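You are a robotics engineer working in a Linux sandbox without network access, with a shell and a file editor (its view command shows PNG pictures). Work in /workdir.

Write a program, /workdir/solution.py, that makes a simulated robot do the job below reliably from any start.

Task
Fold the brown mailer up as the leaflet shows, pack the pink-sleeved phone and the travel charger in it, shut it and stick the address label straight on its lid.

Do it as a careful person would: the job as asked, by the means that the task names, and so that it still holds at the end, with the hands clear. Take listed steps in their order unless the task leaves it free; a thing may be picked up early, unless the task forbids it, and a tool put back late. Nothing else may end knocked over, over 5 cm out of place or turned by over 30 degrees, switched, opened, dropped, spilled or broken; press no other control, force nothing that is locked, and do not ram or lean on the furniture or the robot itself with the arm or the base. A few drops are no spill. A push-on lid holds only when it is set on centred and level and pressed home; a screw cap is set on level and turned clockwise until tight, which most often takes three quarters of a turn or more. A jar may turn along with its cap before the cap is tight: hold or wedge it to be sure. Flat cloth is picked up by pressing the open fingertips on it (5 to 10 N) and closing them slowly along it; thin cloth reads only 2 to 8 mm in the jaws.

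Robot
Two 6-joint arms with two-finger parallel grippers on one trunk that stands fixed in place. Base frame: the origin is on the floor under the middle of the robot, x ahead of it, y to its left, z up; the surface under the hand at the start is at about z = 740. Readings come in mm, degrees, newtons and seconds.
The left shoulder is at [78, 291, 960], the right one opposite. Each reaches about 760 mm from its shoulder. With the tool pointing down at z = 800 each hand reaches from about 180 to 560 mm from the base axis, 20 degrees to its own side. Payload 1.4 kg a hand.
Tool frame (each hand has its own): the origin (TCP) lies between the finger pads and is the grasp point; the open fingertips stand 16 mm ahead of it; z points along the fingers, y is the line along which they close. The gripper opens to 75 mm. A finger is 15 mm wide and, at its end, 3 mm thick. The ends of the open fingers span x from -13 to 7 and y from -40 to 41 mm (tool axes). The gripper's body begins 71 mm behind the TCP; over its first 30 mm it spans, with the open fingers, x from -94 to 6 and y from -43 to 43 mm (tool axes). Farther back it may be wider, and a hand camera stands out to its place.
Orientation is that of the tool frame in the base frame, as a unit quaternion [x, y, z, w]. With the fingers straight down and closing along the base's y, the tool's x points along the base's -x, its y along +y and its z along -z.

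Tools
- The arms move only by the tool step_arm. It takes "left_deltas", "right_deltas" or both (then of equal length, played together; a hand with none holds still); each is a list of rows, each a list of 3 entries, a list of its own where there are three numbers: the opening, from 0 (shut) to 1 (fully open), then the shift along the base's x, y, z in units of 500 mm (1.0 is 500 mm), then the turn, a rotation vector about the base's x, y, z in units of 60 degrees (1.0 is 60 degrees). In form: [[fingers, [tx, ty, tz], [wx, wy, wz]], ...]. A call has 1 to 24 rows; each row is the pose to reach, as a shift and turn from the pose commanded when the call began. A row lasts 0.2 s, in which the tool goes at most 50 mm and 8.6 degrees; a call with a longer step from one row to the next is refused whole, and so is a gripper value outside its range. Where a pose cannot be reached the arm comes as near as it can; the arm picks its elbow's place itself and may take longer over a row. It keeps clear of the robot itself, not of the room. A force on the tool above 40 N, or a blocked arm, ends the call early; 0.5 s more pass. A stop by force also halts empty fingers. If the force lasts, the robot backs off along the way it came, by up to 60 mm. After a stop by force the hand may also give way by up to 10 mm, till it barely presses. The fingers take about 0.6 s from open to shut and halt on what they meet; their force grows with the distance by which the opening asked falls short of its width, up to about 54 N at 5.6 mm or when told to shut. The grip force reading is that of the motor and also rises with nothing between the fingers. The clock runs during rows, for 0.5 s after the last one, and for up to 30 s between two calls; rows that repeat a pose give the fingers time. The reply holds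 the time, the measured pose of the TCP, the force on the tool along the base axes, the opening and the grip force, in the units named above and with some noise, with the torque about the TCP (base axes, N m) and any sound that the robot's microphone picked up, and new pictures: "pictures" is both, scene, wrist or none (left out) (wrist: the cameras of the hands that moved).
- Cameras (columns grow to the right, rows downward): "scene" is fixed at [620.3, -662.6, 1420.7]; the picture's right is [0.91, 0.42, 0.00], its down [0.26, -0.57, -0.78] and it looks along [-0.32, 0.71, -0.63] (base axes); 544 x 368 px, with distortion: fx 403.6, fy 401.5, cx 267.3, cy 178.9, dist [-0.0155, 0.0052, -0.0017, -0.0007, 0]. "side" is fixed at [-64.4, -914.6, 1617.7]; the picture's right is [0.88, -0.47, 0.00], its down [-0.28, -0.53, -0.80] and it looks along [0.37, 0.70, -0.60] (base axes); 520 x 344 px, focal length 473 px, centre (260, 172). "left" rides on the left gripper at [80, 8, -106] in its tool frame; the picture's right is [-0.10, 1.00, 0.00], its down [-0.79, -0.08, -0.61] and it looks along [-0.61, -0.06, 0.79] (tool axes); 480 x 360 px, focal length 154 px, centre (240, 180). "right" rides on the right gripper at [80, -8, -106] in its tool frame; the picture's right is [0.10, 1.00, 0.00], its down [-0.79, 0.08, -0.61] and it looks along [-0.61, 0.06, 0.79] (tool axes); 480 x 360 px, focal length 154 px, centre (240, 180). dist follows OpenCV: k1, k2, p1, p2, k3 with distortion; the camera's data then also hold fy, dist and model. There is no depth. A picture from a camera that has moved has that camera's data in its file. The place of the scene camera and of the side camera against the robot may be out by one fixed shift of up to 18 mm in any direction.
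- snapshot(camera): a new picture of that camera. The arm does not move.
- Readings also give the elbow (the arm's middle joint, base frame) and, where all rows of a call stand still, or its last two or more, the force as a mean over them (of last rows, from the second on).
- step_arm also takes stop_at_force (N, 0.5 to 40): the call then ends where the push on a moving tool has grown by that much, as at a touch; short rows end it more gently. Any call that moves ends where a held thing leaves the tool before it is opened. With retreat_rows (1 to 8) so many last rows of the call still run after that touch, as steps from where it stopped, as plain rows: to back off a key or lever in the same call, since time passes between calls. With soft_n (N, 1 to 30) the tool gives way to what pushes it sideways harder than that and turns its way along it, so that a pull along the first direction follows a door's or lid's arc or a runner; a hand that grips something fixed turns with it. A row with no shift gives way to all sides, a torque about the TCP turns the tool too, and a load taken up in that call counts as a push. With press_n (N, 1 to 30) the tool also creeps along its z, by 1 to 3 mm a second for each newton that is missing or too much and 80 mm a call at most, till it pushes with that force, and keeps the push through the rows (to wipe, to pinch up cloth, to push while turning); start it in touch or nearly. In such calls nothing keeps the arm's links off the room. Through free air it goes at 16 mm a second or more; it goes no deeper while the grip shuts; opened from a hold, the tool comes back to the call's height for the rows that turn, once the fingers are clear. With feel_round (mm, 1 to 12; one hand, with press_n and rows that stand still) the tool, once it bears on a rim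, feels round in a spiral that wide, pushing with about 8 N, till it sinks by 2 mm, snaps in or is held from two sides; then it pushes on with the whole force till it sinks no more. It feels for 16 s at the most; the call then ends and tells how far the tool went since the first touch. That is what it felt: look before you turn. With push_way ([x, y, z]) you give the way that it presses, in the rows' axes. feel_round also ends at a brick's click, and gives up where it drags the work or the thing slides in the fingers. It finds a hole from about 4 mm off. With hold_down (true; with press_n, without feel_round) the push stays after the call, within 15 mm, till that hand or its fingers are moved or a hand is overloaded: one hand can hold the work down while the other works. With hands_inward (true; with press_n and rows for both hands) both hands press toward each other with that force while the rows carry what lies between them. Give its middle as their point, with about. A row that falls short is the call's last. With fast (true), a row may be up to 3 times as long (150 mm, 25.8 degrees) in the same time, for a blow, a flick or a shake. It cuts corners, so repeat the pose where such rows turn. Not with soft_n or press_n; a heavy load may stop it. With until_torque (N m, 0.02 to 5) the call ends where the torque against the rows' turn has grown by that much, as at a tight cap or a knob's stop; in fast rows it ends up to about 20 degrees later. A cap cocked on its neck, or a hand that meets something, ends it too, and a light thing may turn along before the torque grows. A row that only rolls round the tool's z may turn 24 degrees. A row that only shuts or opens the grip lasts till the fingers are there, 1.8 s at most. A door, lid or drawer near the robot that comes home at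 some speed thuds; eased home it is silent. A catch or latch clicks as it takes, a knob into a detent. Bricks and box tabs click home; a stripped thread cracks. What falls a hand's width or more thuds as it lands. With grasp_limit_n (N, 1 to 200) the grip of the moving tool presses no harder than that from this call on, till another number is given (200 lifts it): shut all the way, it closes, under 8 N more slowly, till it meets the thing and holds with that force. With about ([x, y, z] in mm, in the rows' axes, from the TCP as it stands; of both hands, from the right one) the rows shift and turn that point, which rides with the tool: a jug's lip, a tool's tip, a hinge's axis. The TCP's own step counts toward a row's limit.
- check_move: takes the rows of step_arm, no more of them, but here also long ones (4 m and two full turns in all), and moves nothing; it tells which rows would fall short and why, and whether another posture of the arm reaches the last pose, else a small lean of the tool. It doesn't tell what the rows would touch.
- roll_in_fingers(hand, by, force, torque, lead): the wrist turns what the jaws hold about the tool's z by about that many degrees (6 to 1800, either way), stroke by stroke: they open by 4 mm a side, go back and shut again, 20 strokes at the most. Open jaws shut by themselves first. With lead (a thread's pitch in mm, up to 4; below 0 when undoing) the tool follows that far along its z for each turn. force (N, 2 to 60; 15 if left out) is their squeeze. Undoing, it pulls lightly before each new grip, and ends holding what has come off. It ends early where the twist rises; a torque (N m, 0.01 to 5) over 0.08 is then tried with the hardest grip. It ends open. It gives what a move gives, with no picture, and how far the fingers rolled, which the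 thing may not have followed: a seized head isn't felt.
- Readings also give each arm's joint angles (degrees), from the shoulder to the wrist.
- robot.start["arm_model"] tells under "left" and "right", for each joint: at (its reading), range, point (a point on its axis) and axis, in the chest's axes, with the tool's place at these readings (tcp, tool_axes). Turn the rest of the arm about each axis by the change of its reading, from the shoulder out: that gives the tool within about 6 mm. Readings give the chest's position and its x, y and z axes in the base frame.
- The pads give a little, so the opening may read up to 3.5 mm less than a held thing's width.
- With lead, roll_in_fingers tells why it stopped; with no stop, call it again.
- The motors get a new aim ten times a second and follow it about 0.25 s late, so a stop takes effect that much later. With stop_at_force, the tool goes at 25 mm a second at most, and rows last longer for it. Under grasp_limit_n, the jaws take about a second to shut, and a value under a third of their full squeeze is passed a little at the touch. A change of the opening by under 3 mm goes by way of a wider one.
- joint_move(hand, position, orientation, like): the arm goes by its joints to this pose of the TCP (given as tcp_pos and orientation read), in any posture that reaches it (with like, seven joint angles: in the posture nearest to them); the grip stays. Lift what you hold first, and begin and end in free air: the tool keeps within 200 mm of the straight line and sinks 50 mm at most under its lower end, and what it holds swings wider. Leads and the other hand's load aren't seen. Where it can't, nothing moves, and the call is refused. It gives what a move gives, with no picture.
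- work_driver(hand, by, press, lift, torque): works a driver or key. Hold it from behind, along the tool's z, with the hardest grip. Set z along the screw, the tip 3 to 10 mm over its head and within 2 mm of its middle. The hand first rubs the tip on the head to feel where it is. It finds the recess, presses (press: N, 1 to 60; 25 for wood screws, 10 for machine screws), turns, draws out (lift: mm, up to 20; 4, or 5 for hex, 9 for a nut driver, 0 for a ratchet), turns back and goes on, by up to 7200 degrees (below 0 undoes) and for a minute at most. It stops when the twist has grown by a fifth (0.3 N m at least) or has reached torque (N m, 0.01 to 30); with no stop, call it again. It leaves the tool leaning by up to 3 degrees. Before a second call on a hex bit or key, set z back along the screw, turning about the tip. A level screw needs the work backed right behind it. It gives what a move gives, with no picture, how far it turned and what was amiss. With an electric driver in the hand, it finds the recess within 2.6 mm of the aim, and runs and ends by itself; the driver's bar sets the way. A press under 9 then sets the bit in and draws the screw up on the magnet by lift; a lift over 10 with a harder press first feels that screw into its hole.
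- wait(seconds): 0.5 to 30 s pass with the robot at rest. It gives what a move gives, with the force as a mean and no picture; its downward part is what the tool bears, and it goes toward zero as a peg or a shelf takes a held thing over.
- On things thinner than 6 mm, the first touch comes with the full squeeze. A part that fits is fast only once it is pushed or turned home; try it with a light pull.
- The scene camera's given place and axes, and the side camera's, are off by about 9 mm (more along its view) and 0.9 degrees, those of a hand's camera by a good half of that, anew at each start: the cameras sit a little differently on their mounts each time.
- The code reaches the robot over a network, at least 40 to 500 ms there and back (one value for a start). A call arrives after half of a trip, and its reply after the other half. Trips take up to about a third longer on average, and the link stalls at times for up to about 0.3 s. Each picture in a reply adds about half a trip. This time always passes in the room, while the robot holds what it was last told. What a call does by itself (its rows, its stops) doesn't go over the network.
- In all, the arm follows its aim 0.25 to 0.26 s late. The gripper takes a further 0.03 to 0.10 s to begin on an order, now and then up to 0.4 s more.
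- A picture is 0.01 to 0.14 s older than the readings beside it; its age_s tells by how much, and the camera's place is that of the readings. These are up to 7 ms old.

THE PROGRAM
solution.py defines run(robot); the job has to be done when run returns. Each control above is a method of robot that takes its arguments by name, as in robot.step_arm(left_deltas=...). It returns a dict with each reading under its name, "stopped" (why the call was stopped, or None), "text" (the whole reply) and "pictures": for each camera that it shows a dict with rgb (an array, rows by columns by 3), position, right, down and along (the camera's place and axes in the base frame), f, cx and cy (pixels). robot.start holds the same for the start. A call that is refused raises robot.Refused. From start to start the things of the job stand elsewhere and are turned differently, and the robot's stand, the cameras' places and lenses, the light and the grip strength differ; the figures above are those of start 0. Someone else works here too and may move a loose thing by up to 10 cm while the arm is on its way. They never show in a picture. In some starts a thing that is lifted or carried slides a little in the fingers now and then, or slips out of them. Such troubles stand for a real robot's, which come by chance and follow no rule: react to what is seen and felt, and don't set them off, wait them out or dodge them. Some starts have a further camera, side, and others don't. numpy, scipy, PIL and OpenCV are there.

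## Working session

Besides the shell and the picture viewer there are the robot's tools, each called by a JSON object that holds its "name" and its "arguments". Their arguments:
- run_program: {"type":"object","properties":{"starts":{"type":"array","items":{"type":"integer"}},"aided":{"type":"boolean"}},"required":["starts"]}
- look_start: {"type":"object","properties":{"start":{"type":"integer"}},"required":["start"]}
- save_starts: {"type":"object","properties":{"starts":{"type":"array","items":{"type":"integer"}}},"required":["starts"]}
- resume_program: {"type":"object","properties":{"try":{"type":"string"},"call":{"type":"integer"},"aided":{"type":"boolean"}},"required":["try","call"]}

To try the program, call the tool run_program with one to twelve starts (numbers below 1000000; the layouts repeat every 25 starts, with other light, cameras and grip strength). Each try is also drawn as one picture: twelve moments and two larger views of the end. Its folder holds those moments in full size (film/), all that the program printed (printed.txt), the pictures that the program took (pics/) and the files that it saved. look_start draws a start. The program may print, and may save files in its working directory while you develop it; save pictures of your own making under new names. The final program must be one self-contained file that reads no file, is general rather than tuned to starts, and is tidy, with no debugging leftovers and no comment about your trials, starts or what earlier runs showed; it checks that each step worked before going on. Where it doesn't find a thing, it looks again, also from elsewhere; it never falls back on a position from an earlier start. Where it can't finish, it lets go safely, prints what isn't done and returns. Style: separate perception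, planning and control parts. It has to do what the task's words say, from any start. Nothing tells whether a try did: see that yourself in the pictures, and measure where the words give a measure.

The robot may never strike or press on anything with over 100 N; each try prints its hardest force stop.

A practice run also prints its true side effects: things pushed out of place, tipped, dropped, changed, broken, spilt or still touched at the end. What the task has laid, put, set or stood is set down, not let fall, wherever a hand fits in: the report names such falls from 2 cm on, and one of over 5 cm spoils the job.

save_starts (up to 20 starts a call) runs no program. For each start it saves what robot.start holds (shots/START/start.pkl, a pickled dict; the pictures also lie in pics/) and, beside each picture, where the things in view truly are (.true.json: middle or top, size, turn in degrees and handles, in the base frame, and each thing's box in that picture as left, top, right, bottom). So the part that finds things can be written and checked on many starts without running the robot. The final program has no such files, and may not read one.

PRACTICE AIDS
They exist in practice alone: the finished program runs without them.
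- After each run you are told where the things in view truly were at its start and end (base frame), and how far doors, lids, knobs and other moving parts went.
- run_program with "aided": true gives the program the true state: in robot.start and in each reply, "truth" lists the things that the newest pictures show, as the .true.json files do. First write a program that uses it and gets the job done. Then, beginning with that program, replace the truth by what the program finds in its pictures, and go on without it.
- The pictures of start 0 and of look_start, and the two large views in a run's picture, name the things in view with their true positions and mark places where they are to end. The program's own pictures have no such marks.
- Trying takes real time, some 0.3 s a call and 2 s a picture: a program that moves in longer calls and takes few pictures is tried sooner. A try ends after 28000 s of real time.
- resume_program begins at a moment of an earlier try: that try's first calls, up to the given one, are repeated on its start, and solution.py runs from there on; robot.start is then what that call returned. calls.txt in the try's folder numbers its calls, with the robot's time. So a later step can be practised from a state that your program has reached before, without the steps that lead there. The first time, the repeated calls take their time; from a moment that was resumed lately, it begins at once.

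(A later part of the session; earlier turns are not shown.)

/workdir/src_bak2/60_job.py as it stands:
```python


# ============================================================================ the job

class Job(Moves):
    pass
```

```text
truly, at the end (base frame, mm): brown mailer middle [478.0, 49.0, 741.0], turned 179.0 degrees; pink-sleeved phone middle [341.0, 196.0, 748.0], turned 43.0 degrees; brown mailer inside top [478.0, 45.0, 743.0], turned 179.0 degrees; travel charger middle [361.0, 309.0, 749.0], turned -6.0 degrees; address label middle [248.0, -292.0, 815.0], turned -61.0 degrees; label feeder middle [286.0, -271.0, 777.0], turned -61.0 degrees; brown mailer right front ear middle [359.0, 135.0, 741.0], turned to -0.0 degrees (shut 90.0, open 0.0); brown mailer right lid wing middle [367.0, -120.0, 741.0], turned to 0.0 degrees (shut 90.0, open 0.0); brown mailer front wall middle [479.0, 134.0, 741.0], turned to 0.0 degrees (shut 90.0, open 0.0); brown mailer right outer wall middle [350.0, 51.0, 741.0], turned to -0.0 degrees (shut 90.0, open 0.0); brown mailer right wall top middle [318.0, 51.0, 741.0], turned to 0.0 degrees (shut 90.0, open 0.0); brown mailer tuck flap middle [474.0, -201.0, 741.0], turned to -0.0 degrees (shut 90.0, open 0.0); brown mailer right inner wall middle [286.0, 51.0, 741.0], turned to 0.0 degrees (shut 90.0, open 0.0); brown mailer right back ear middle [357.0, -34.0, 741.0], turned to 0.0 degrees (shut 90.0, open 0.0); brown mailer lid middle [475.0, -121.0, 741.0], turned to -0.0 degrees (shut 90.0, open 0.0); pink polishing cloth middle [540.0, -394.0, 758.0]
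truly, parts that move: brown mailer right lid wing turns from 90 (shut) to 0 (open) degrees: 0 at the start, 0 to 0 on the way, 0 at the end; brown mailer right back ear turns from 90 (shut) to 0 (open) degrees: 0 at the start, 0 to 0 on the way, 0 at the end; brown mailer right front ear turns from 90 (shut) to 0 (open) degrees: -0 at the start, -0 to -0 on the way, -0 at the end; brown mailer right wall top turns from 90 (shut) to 0 (open) degrees: 0 at the start, 0 to 0 on the way, 0 at the end; brown mailer lid turns from 90 (shut) to 0 (open) degrees: -0 at the start, -0 to -0 on the way, -0 at the end; brown mailer right inner wall turns from 90 (shut) to 0 (open) degrees: 0 at the start, 0 to 0 on the way, 0 at the end; brown mailer right outer wall turns from 90 (shut) to 0 (open) degrees: -0 at the start, -0 to -0 on the way, -0 at the end; brown mailer back wall turns from 90 (shut) to 0 (open) degrees: -0 at the start, -0 to -0 on the way, -0 at the end
d=5 TROUBLE the label does not come off the feeder end [-0. 0.] t0 top1 e[ 0.3 -0.2] g50.0/0|
calls 85 real 136

start 13: the program ran to its end; ended at 76 s after 48 calls; force stops 0; side effects: post label is still touched; picture: runs/093_start13/film.png
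truly, at the start (base frame, mm): brown mailer middle [458.0, -6.0, 741.0], turned -34.0 degrees; pink-sleeved phone middle [290.0, 374.0, 748.0], turned -107.0 degrees; brown mailer inside top [460.0, -2.0, 743.0], turned -34.0 degrees; travel charger middle [458.0, 419.0, 749.0], turned 136.0 degrees; address label middle [387.0, -311.0, 815.0], turned -65.0 degrees; label feeder middle [425.0, -293.0, 777.0], turned -65.0 degrees; brown mailer left back ear middle [405.0, 131.0, 741.0], turned to 0.0 degrees (shut 90.0, open 0.0); brown mailer left inner wall middle [299.0, 101.0, 741.0], turned to 0.0 degrees (shut 90.0, open 0.0); brown mailer left wall top middle [325.0, 84.0, 741.0], turned to 0.0 degrees (shut 90.0, open 0.0); brown mailer left lid wing middle [463.0, 196.0, 741.0], turned to 0.0 degrees (shut 90.0, open 0.0); brown mailer left outer wall middle [352.0, 66.0, 741.0], turned to -0.0 degrees (shut 90.0, open 0.0); brown mailer left front ear middle [311.0, -9.0, 741.0], turned to -0.0 degrees (shut 90.0, open 0.0); brown mailer back wall middle [506.0, 66.0, 741.0], turned to -0.0 degrees (shut 90.0, open 0.0); brown mailer lid middle [552.0, 135.0, 741.0], turned to -0.0 degrees (shut 90.0, open 0.0); pink polishing cloth middle [590.0, -394.0, 758.0]; brown mailer tuck flap middle [597.0, 202.0, 741.0], turned to -0.0 degrees (shut 90.0, open 0.0)
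truly, at the end (base frame, mm): brown mailer middle [458.0, -6.0, 741.0], turned -34.0 degrees; pink-sleeved phone middle [290.0, 374.0, 748.0], turned -107.0 degrees; brown mailer inside top [460.0, -2.0, 743.0], turned -34.0 degrees; travel charger middle [458.0, 419.0, 749.0], turned 136.0 degrees; address label middle [395.0, -310.0, 883.0], turned -65.0 degrees; label feeder middle [425.0, -293.0, 777.0], turned -65.0 degrees; pink polishing cloth middle [590.0, -394.0, 758.0]; brown mailer right front ear middle [510.0, -142.0, 741.0], turned to -0.0 degrees (shut 90.0, open 0.0); brown mailer left back ear middle [405.0, 131.0, 741.0], turned to 0.0 degrees (shut 90.0, open 0.0); brown mailer left inner wall middle [299.0, 101.0, 741.0], turned to 0.0 degrees (shut 90.0, open 0.0); brown mailer left wall top middle [325.0, 84.0, 741.0], turned to 0.0 degrees (shut 90.0, open 0.0); brown mailer left lid wing middle [463.0, 196.0, 741.0], turned to 0.0 degrees (shut 90.0, open 0.0); brown mailer left outer wall middle [352.0, 66.0, 741.0], turned to -0.0 degrees (shut 90.0, open 0.0); brown mailer front wall middle [410.0, -76.0, 741.0], turned to 0.0 degrees (shut 90.0, open 0.0); brown mailer left front ear middle [311.0, -9.0, 741.0], turned to -0.0 degrees (shut 90.0, open 0.0); brown mailer back wall middle [506.0, 66.0, 741.0], turned to -0.0 degrees (shut 90.0, open 0.0)
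truly, parts that move: brown mailer left back ear turns from 90 (shut) to 0 (open) degrees: 0 at the start, 0 to 0 on the way, 0 at the end; brown mailer left inner wall turns from 90 (shut) to 0 (open) degrees: 0 at the start, 0 to 0 on the way, 0 at the end; brown mailer left wall top turns from 90 (shut) to 0 (open) degrees: 0 at the start, 0 to 0 on the way, 0 at the end; brown mailer left lid wing turns from 90 (shut) to 0 (open) degrees: 0 at the start, 0 to 0 on the way, 0 at the end; brown mailer left outer wall turns from 90 (shut) to 0 (open) degrees: -0 at the start, -0 to -0 on the way, -0 at the end; brown mailer left front ear turns from 90 (shut) to 0 (open) degrees: -0 at the start, -0 to -0 on the way, -0 at the end; brown mailer back wall turns from 90 (shut) to 0 (open) degrees: -0 at the start, -0 to -0 on the way, -0 at the end; brown mailer lid turns from 90 (shut) to 0 (open) degrees: -0 at the start, -0 to -0 on the way, -0 at the end
d=5 up [ 4.5 11. ] t0 top21 e[-2.5 -1.5] g74.5/0| near [ 4.5 11. ] t2 top23 e[-0.7 -1.4] g19.8/0| shut [ 6.7 12. ] t0 top25 e[-4.6 -3.4] g0.3/59| (25, -90, 0) end [ 7.7 68. ] t67 top104 e[1.9 0.6] g0.3/59|
calls 48 real 82

start 20: the program ran to its end; ended at 70 s after 50 calls; force stops 0; side effects: post label is still touched; picture: runs/093_start20/film.png
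truly, at the start (base frame, mm): brown mailer middle [459.0, -73.0, 741.0], turned -74.0 degrees; pink-sleeved phone middle [631.0, 177.0, 748.0], turned 47.0 degrees; brown mailer inside top [463.0, -72.0, 743.0], turned -74.0 degrees; travel charger middle [497.0, 285.0, 749.0], turned -159.0 degrees; address label middle [415.0, -405.0, 815.0], turned -89.0 degrees; brown mailer front wall middle [377.0, -97.0, 741.0], turned to 0.0 degrees (shut 90.0, open 0.0); brown mailer right front ear middle [412.0, -211.0, 741.0], turned to -0.0 degrees (shut 90.0, open 0.0); brown mailer left front ear middle [345.0, 19.0, 741.0], turned to -0.0 degrees (shut 90.0, open 0.0); brown mailer right outer wall middle [495.0, -195.0, 741.0], turned to -0.0 degrees (shut 90.0, open 0.0); brown mailer left outer wall middle [424.0, 50.0, 741.0], turned to -0.0 degrees (shut 90.0, open 0.0); brown mailer right wall top middle [504.0, -226.0, 741.0], turned to 0.0 degrees (shut 90.0, open 0.0); brown mailer left wall top middle [415.0, 81.0, 741.0], turned to 0.0 degrees (shut 90.0, open 0.0); brown mailer back wall middle [542.0, -49.0, 741.0], turned to -0.0 degrees (shut 90.0, open 0.0); brown mailer right inner wall middle [513.0, -257.0, 741.0], turned to 0.0 degrees (shut 90.0, open 0.0); brown mailer left inner wall middle [406.0, 111.0, 741.0], turned to 0.0 degrees (shut 90.0, open 0.0); brown mailer right back ear middle [574.0, -164.0, 741.0], turned to 0.0 degrees (shut 90.0, open 0.0)
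truly, at the end (base frame, mm): brown mailer middle [459.0, -73.0, 741.0], turned -74.0 degrees; pink-sleeved phone middle [631.0, 177.0, 748.0], turned 47.0 degrees; brown mailer inside top [463.0, -72.0, 743.0], turned -74.0 degrees; travel charger middle [497.0, 285.0, 749.0], turned -159.0 degrees; address label middle [423.0, -406.0, 882.0], turned -89.0 degrees; label feeder middle [458.0, -404.0, 777.0], turned -90.0 degrees; brown mailer right inner wall middle [513.0, -257.0, 741.0], turned to 0.0 degrees (shut 90.0, open 0.0); brown mailer right front ear middle [412.0, -211.0, 741.0], turned to -0.0 degrees (shut 90.0, open 0.0); brown mailer right wall top middle [504.0, -226.0, 741.0], turned to 0.0 degrees (shut 90.0, open 0.0); brown mailer left inner wall middle [406.0, 111.0, 741.0], turned to 0.0 degrees (shut 90.0, open 0.0); brown mailer right outer wall middle [495.0, -195.0, 741.0], turned to -0.0 degrees (shut 90.0, open 0.0); brown mailer left wall top middle [415.0, 81.0, 741.0], turned to 0.0 degrees (shut 90.0, open 0.0); brown mailer left outer wall middle [424.0, 50.0, 741.0], turned to -0.0 degrees (shut 90.0, open 0.0); brown mailer left front ear middle [345.0, 19.0, 741.0], turned to -0.0 degrees (shut 90.0, open 0.0); pink polishing cloth middle [690.0, -494.0, 758.0]; brown mailer left back ear middle [507.0, 66.0, 741.0], turned to 0.0 degrees (shut 90.0, open 0.0)
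truly, parts that move: brown mailer front wall turns from 90 (shut) to 0 (open) degrees: 0 at the start, 0 to 0 on the way, 0 at the end; brown mailer right front ear turns from 90 (shut) to 0 (open) degrees: -0 at the start, -0 to -0 on the way, -0 at the end; brown mailer left front ear turns from 90 (shut) to 0 (open) degrees: -0 at the start, -0 to -0 on the way, -0 at the end; brown mailer right outer wall turns from 90 (shut) to 0 (open) degrees: -0 at the start, -0 to -0 on the way, -0 at the end; brown mailer left outer wall turns from 90 (shut) to 0 (open) degrees: -0 at the start, -0 to -0 on the way, -0 at the end; brown mailer right wall top turns from 90 (shut) to 0 (open) degrees: 0 at the start, 0 to 0 on the way, 0 at the end; brown mailer left wall top turns from 90 (shut) to 0 (open) degrees: 0 at the start, 0 to 0 on the way, 0 at the end; brown mailer back wall turns from 90 (shut) to 0 (open) degrees: -0 at the start, -0 to -0 on the way, -0 at the end
d=5 up [3. 9.] t0 top18 e[-6.1 -3.3] g74.8/0| near [ 5. 11.] t0 top22 e[-0.7 0.1] g20.4/0| shut [10. 13.] t4 top26 e[-1.7 0.8] g0.1/54| (25, 90, 0) end [ 8. 67.] t67 top104 e[0.3 2.2] g0.1/54|
calls 50 real 79

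start 47: the program ran to its end; ended at 82 s after 63 calls; force stops 0; side effects: post label is still touched; picture: runs/093_start47/film.png
truly, at the start (base frame, mm): brown mailer middle [411.0, -37.0, 741.0], turned 62.0 degrees; pink-sleeved phone middle [293.0, 322.0, 748.0], turned -48.0 degrees; brown mailer inside top [407.0, -35.0, 743.0], turned 62.0 degrees; travel charger middle [437.0, 276.0, 749.0], turned 151.0 degrees; address label middle [276.0, -352.0, 815.0], turned -103.0 degrees; brown mailer left outer wall middle [350.0, -149.0, 741.0], turned to -0.0 degrees (shut 90.0, open 0.0); brown mailer left back ear middle [280.0, -102.0, 741.0], turned to 0.0 degrees (shut 90.0, open 0.0); brown mailer left wall top middle [335.0, -178.0, 741.0], turned to 0.0 degrees (shut 90.0, open 0.0); brown mailer left inner wall middle [320.0, -206.0, 741.0], turned to 0.0 degrees (shut 90.0, open 0.0); brown mailer right lid wing middle [312.0, 139.0, 741.0], turned to 0.0 degrees (shut 90.0, open 0.0); brown mailer left front ear middle [428.0, -182.0, 741.0], turned to -0.0 degrees (shut 90.0, open 0.0); brown mailer left lid wing middle [209.0, -51.0, 741.0], turned to 0.0 degrees (shut 90.0, open 0.0); brown mailer right back ear middle [394.0, 108.0, 741.0], turned to 0.0 degrees (shut 90.0, open 0.0); brown mailer back wall middle [335.0, 4.0, 741.0], turned to -0.0 degrees (shut 90.0, open 0.0); brown mailer lid middle [262.0, 44.0, 741.0], turned to -0.0 degrees (shut 90.0, open 0.0); brown mailer tuck flap middle [191.0, 82.0, 741.0], turned to -0.0 degrees (shut 90.0, open 0.0)
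truly, at the end (base frame, mm): brown mailer middle [411.0, -37.0, 741.0], turned 62.0 degrees; pink-sleeved phone middle [293.0, 322.0, 748.0], turned -48.0 degrees; brown mailer inside top [407.0, -35.0, 743.0], turned 62.0 degrees; travel charger middle [437.0, 276.0, 749.0], turned 151.0 degrees; address label middle [283.0, -352.0, 873.0], turned -103.0 degrees; label feeder middle [318.0, -361.0, 777.0], turned -103.0 degrees; brown mailer left inner wall middle [320.0, -206.0, 741.0], turned to 0.0 degrees (shut 90.0, open 0.0); brown mailer left wall top middle [335.0, -178.0, 741.0], turned to 0.0 degrees (shut 90.0, open 0.0); brown mailer right lid wing middle [312.0, 139.0, 741.0], turned to 0.0 degrees (shut 90.0, open 0.0); brown mailer left outer wall middle [350.0, -149.0, 741.0], turned to -0.0 degrees (shut 90.0, open 0.0); brown mailer right back ear middle [394.0, 108.0, 741.0], turned to 0.0 degrees (shut 90.0, open 0.0); brown mailer left front ear middle [428.0, -182.0, 741.0], turned to -0.0 degrees (shut 90.0, open 0.0); brown mailer left back ear middle [280.0, -102.0, 741.0], turned to 0.0 degrees (shut 90.0, open 0.0); brown mailer right inner wall middle [502.0, 132.0, 741.0], turned to 0.0 degrees (shut 90.0, open 0.0); brown mailer lid middle [262.0, 44.0, 741.0], turned to -0.0 degrees (shut 90.0, open 0.0); brown mailer right wall top middle [487.0, 104.0, 741.0], turned to 0.0 degrees (shut 90.0, open 0.0)
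truly, parts that move: brown mailer left outer wall turns from 90 (shut) to 0 (open) degrees: -0 at the start, -0 to -0 on the way, -0 at the end; brown mailer left back ear turns from 90 (shut) to 0 (open) degrees: 0 at the start, 0 to 0 on the way, 0 at the end; brown mailer left wall top turns from 90 (shut) to 0 (open) degrees: 0 at the start, 0 to 0 on the way, 0 at the end; brown mailer left inner wall turns from 90 (shut) to 0 (open) degrees: 0 at the start, 0 to 0 on the way, 0 at the end; brown mailer right lid wing turns from 90 (shut) to 0 (open) degrees: 0 at the start, 0 to 0 on the way, 0 at the end; brown mailer left front ear turns from 90 (shut) to 0 (open) degrees: -0 at the start, -0 to -0 on the way, -0 at the end; brown mailer left lid wing turns from 90 (shut) to 0 (open) degrees: 0 at the start, 0 to 0 on the way, 0 at the end; brown mailer right back ear turns from 90 (shut) to 0 (open) degrees: 0 at the start, 0 to 0 on the way, 0 at the end
d=-5 up [2.2 9. ] t0 top17 e[0.5 0.5] g75.0/0| near [1. 7.] t0 top14 e[-2.5 -0.4] g20.2/0| shut [ 8. 13.] t0 top26 e[3.3 4.5] g0.7/57| (20, 90, 0) end [ 6.8 58. ] t72 top96 e[-0.6 -1.6] g0.7/57|
calls 63 real 90

start 26: the program ran to its end; ended at 73 s after 60 calls; force stops 0; side effects: post label is still touched; picture: runs/093_start26/film.png
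truly, at the start (base frame, mm): brown mailer middle [433.0, -201.0, 741.0], turned -59.0 degrees; pink-sleeved phone middle [493.0, 304.0, 748.0], turned 91.0 degrees; brown mailer inside top [436.0, -199.0, 743.0], turned -59.0 degrees; travel charger middle [511.0, 95.0, 749.0], turned 175.0 degrees; address label middle [301.0, -481.0, 815.0], turned -80.0 degrees; brown mailer front wall middle [360.0, -246.0, 741.0], turned to 0.0 degrees (shut 90.0, open 0.0); brown mailer left front ear middle [299.0, -143.0, 741.0], turned to -0.0 degrees (shut 90.0, open 0.0); brown mailer right front ear middle [423.0, -347.0, 741.0], turned to -0.0 degrees (shut 90.0, open 0.0); brown mailer left outer wall middle [366.0, -92.0, 741.0], turned to -0.0 degrees (shut 90.0, open 0.0); brown mailer left wall top middle [350.0, -65.0, 741.0], turned to 0.0 degrees (shut 90.0, open 0.0); label feeder middle [343.0, -474.0, 777.0], turned -80.0 degrees; brown mailer right outer wall middle [499.0, -310.0, 741.0], turned to -0.0 degrees (shut 90.0, open 0.0); brown mailer left inner wall middle [333.0, -37.0, 741.0], turned to 0.0 degrees (shut 90.0, open 0.0); brown mailer back wall middle [506.0, -157.0, 741.0], turned to -0.0 degrees (shut 90.0, open 0.0); brown mailer right wall top middle [516.0, -338.0, 741.0], turned to 0.0 degrees (shut 90.0, open 0.0); brown mailer left back ear middle [442.0, -55.0, 741.0], turned to 0.0 degrees (shut 90.0, open 0.0)
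truly, at the end (base frame, mm): brown mailer middle [433.0, -201.0, 741.0], turned -59.0 degrees; pink-sleeved phone middle [493.0, 304.0, 748.0], turned 91.0 degrees; brown mailer inside top [436.0, -199.0, 743.0], turned -59.0 degrees; travel charger middle [511.0, 95.0, 749.0], turned 175.0 degrees; address label middle [308.0, -483.0, 880.0], turned -81.0 degrees; label feeder middle [343.0, -474.0, 777.0], turned -80.0 degrees; brown mailer right front ear middle [423.0, -347.0, 741.0], turned to -0.0 degrees (shut 90.0, open 0.0); brown mailer front wall middle [360.0, -246.0, 741.0], turned to 0.0 degrees (shut 90.0, open 0.0); brown mailer right wall top middle [516.0, -338.0, 741.0], turned to 0.0 degrees (shut 90.0, open 0.0); brown mailer right inner wall middle [532.0, -365.0, 741.0], turned to 0.0 degrees (shut 90.0, open 0.0); brown mailer right outer wall middle [499.0, -310.0, 741.0], turned to -0.0 degrees (shut 90.0, open 0.0); pink polishing cloth middle [590.0, -544.0, 758.0]; brown mailer left inner wall middle [333.0, -37.0, 741.0], turned to 0.0 degrees (shut 90.0, open 0.0); yellow screen cloth middle [584.0, 321.0, 760.0]; brown mailer left wall top middle [350.0, -65.0, 741.0], turned to 0.0 degrees (shut 90.0, open 0.0); brown mailer left back ear middle [442.0, -55.0, 741.0], turned to 0.0 degrees (shut 90.0, open 0.0)
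truly, parts that move: brown mailer front wall turns from 90 (shut) to 0 (open) degrees: 0 at the start, 0 to 0 on the way, 0 at the end; brown mailer left front ear turns from 90 (shut) to 0 (open) degrees: -0 at the start, -0 to -0 on the way, -0 at the end; brown mailer right front ear turns from 90 (shut) to 0 (open) degrees: -0 at the start, -0 to -0 on the way, -0 at the end; brown mailer left outer wall turns from 90 (shut) to 0 (open) degrees: -0 at the start, -0 to -0 on the way, -0 at the end; brown mailer left wall top turns from 90 (shut) to 0 (open) degrees: 0 at the start, 0 to 0 on the way, 0 at the end; brown mailer right outer wall turns from 90 (shut) to 0 (open) degrees: -0 at the start, -0 to -0 on the way, -0 at the end; brown mailer left inner wall turns from 90 (shut) to 0 (open) degrees: 0 at the start, 0 to 0 on the way, 0 at the end; brown mailer back wall turns from 90 (shut) to 0 (open) degrees: -0 at the start, -0 to -0 on the way, -0 at the end
d=-2.5 up [2. 8.] t0 top17 e[0.4 0.8] g75.0/0| near [3. 9.] t0 top18 e[ 1.7 -0.1] g19.9/0| shut [ 7.1 13. ] t1 top25 e[3.5 0.1] g0.1/52| (25, -90, 0) end [ 6.5 65. ] t67 top102 e[0.4 0.7] g0.1/52|
calls 60 real 85
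```

```bash
cd /workdir; cut -c1-170 runs/093_start7/log.txt; ls runs/093_start7/pics | grep png | tail -6
```

```text
   found mailer scene [ 469.3   60.8 -180.2] 225
   found label [ 245.8 -285.5  -60. ] 78 1.77
   misses [0.5 3.4 2.2 0.9 1.2 0.8 0.7 0.8 0.4] [  0.8   0.7  -0.3  -2.1   0.9  -1.  -10.6   6.4   3.8  -0.   -0.8   0.2   4.9   1.5   4.6   0.7   0.3   0.3]
   found label [ 246.6 -284.7  -60.4] 78 1.76
   label turns (16, -90, -15) 9.540490450652616
   again label [-0.3 -1.1  0.7] 54 0.75 0.68
   found label [ 246.2 -285.8  -59.5] 58 1.71
   found label [ 246.7 -284.5  -60.3] 78 1.76
   label turns (16, -90, -15) 9.726381985205478
   again label [-0.7 -0.6  0.3] 52 0.71 0.65
   found label [ 246.  -285.2  -59.8] 53 1.69
   found label [ 246.7 -284.4  -60.3] 78 1.76
   label turns (16, -90, -15) 9.749288213992827
   again label [-0.7 -0.6  0.2] 54 0.75 0.68
   found label [ 245.9 -285.1  -60. ] 68 1.69
   found label [ 246.7 -284.2  -60.4] 78 1.77
   label turns (16, -90, -15) 9.685118380303926
   again label [-0.7 -1.1  0.3] 56 0.78 0.7
   found label [ 246.  -285.4  -59.9] 72 1.69
calls 85 real 136
089_right.png
093_right.png
097_right.png
100_right.png
104_right.png
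105_right.png
```

```bash
cd /workdir && grep -n "share" src/60_job.py && grep -n "def look_again" -A45 src/60_job.py
```

```text
129:        print('   again', kind.name, fit.model.place - thing.place, fit.inliers, round(fit.share, 2), round(fit.found, 2)) #dev
130:        if fit.inliers > 40 and fit.share > (0.6 if self.packed(kind) else 0.8) and shows(view, fit.model):
272:        print('   label on lid', np.array(place), fit.inliers, fit.share) #dev
125:    def look_again(self, kind):
126-        """Find a thing anew from where the hand for it is; tells whether it lies about where it was thought to."""
127-        view, thing = self.rig.look("right" if kind is LABEL else "left"), self.things[kind]
128-        fit = Fit([view], thing, (8, 8, 6), reaches=(10, 6, 3, 3))
129-        print('   again', kind.name, fit.model.place - thing.place, fit.inliers, round(fit.share, 2), round(fit.found, 2)) #dev
130-        if fit.inliers > 40 and fit.share > (0.6 if self.packed(kind) else 0.8) and shows(view, fit.model):
131-            self.things[kind] = fit.model
132-            return True
133-        self.locate(kind, [view])
134-        return False
135-
136-    def locate(self, kind, views=()):
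137-        """Find a thing on the table, or else in the open mailer."""
138-        try:
139-            self.search(kind, views)
140-        except Trouble:
141-            if kind is LABEL or self.mailer.folds["outer", 1] < 80:
142-                raise
143-            self.inspect()
144-            self.travel(-1, self.at(-1, 0, 0, CARRY_HEIGHT, 90, 5, gap=OPEN))
145-            view = self.rig.look("left")
146-            fit = find_thing(view, kind, self.foot_in_mailer(kind))
147-            if not fit:
148-                raise
149-            self.things[kind] = fit.model
150-
151-    def recover(self, kind, grasp):
152-        """After trouble with the phone or the charger: put it back if it is still held, and look for it."""
153-        if abs(self.rig["left"].gap - kind.size[1]) < 4:
154-            with suppress(Trouble):
155-                self.bring_over(self.things[kind], grasp, CARRY_HEIGHT)
156-                self.set_down(self.things[kind], grasp, CARRY_HEIGHT)
157-        self.back_off()
158-        self.locate(kind)
159-
160-    def fold_front(self):
161-        self.achieve("front", lambda: self.raise_front(1),
162-                     [angles("front", 0, 15, 26, 40, 55, 70, 85), angles(("front_ear", 1), -42, -28, -14, 0, 20, 35),
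163-                      angles(("front_ear", -1), -42, -28, -14, 0)],
164-                     lambda folds: folds["front"] > 68)
165-
166-    def fold_back(self):
167-        self.achieve("back", lambda: self.raise_back(1),
168-                     [angles("back", 0, 12, 24, 40, 52, 66, 76, 85), angles(("back_ear", 1), -28, -14, 0, 20, 35),
169-                      angles(("back_ear", -1), -28, -14, 0)],
170-                     lambda folds: folds["back"] > 74)
```

```bash
cd /workdir && wc -l src/*.py && cat mk.py
```

```text
    94 src/00_head.py
   128 src/10_model.py
   404 src/20_see.py
   327 src/30_arm.py
   230 src/40_plan.py
   116 src/45_route.py
   205 src/50_bench.py
   603 src/55_moves.py
   304 src/60_job.py
    68 src/ctl0.py
    94 src/dev.py
    13 src/e1.py
    17 src/e2.py
    16 src/e3.py
    17 src/e4.py
    25 src/e5.py
    21 src/e6.py
    16 src/x1.py
    21 src/x10.py
    15 src/x11.py
    24 src/x12.py
    15 src/x13.py
    16 src/x14.py
     8 src/x15.py
     5 src/x16.py
     3 src/x17.py
    11 src/x18.py
     6 src/x19.py
    15 src/x2.py
    10 src/x20.py
    26 src/x21.py
     6 src/x22.py
     4 src/x23.py
    14 src/x24.py
    20 src/x25.py
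     2 src/x26.py
    12 src/x3.py
     2 src/x30.py
     2 src/x31.py
     8 src/x32.py
     3 src/x33.py
     7 src/x34.py
     3 src/x35.py
    25 src/x36.py
     6 src/x37.py
     4 src/x38.py
    26 src/x39.py
    17 src/x4.py
    12 src/x40.py
    24 src/x41.py
    12 src/x42.py
    15 src/x43.py
    14 src/x44.py
    19 src/x5.py
     9 src/x6.py
    20 src/x7.py
    21 src/x8.py
    19 src/x9.py
  3199 total
import sys,glob,pickle,zlib,base64,re
# mk.py EXP [RUN CP]: build solution.py from the modules, the dev harness and an experiment
src=''.join(open(f).read() for f in sorted(glob.glob('src/[0-9]*.py')))
if sys.argv[1]!='final':
    st=[]
    for a,c in zip(sys.argv[2::2],sys.argv[3::2]):
        r=a.split('_');d=sorted(glob.glob(f'runs/{int(r[0]):03d}_*{"start"+r[1] if r[1:] else ""}'))[0];b=open(f'{d}/cp_{c}.pkl','rb').read();p=pickle.loads(b);print('resume',d[5:],p['n'])
        st.append((base64.b64encode(zlib.compress(b)).decode(),p['n'],[float(x) for h in ('left','right') for x in p['job'][2]['rig'][2]['hands'][h][2]['q']]))
    src+=open('src/dev.py').read()+f'\nSTATES={st}\nSTATE,N0=STATES[0][:2] if STATES else ("",0)\n'+open(f'src/{sys.argv[1]}.py').read()
else:
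    src=''.join(l for l in src.splitlines(True) if not l.rstrip().endswith('#dev') and not l.strip().startswith('tell('))
    src=re.sub(r'\n{4,}','\n\n\n',src)
compile(src,'solution.py','exec');open('solution.py','w').write(src)
```

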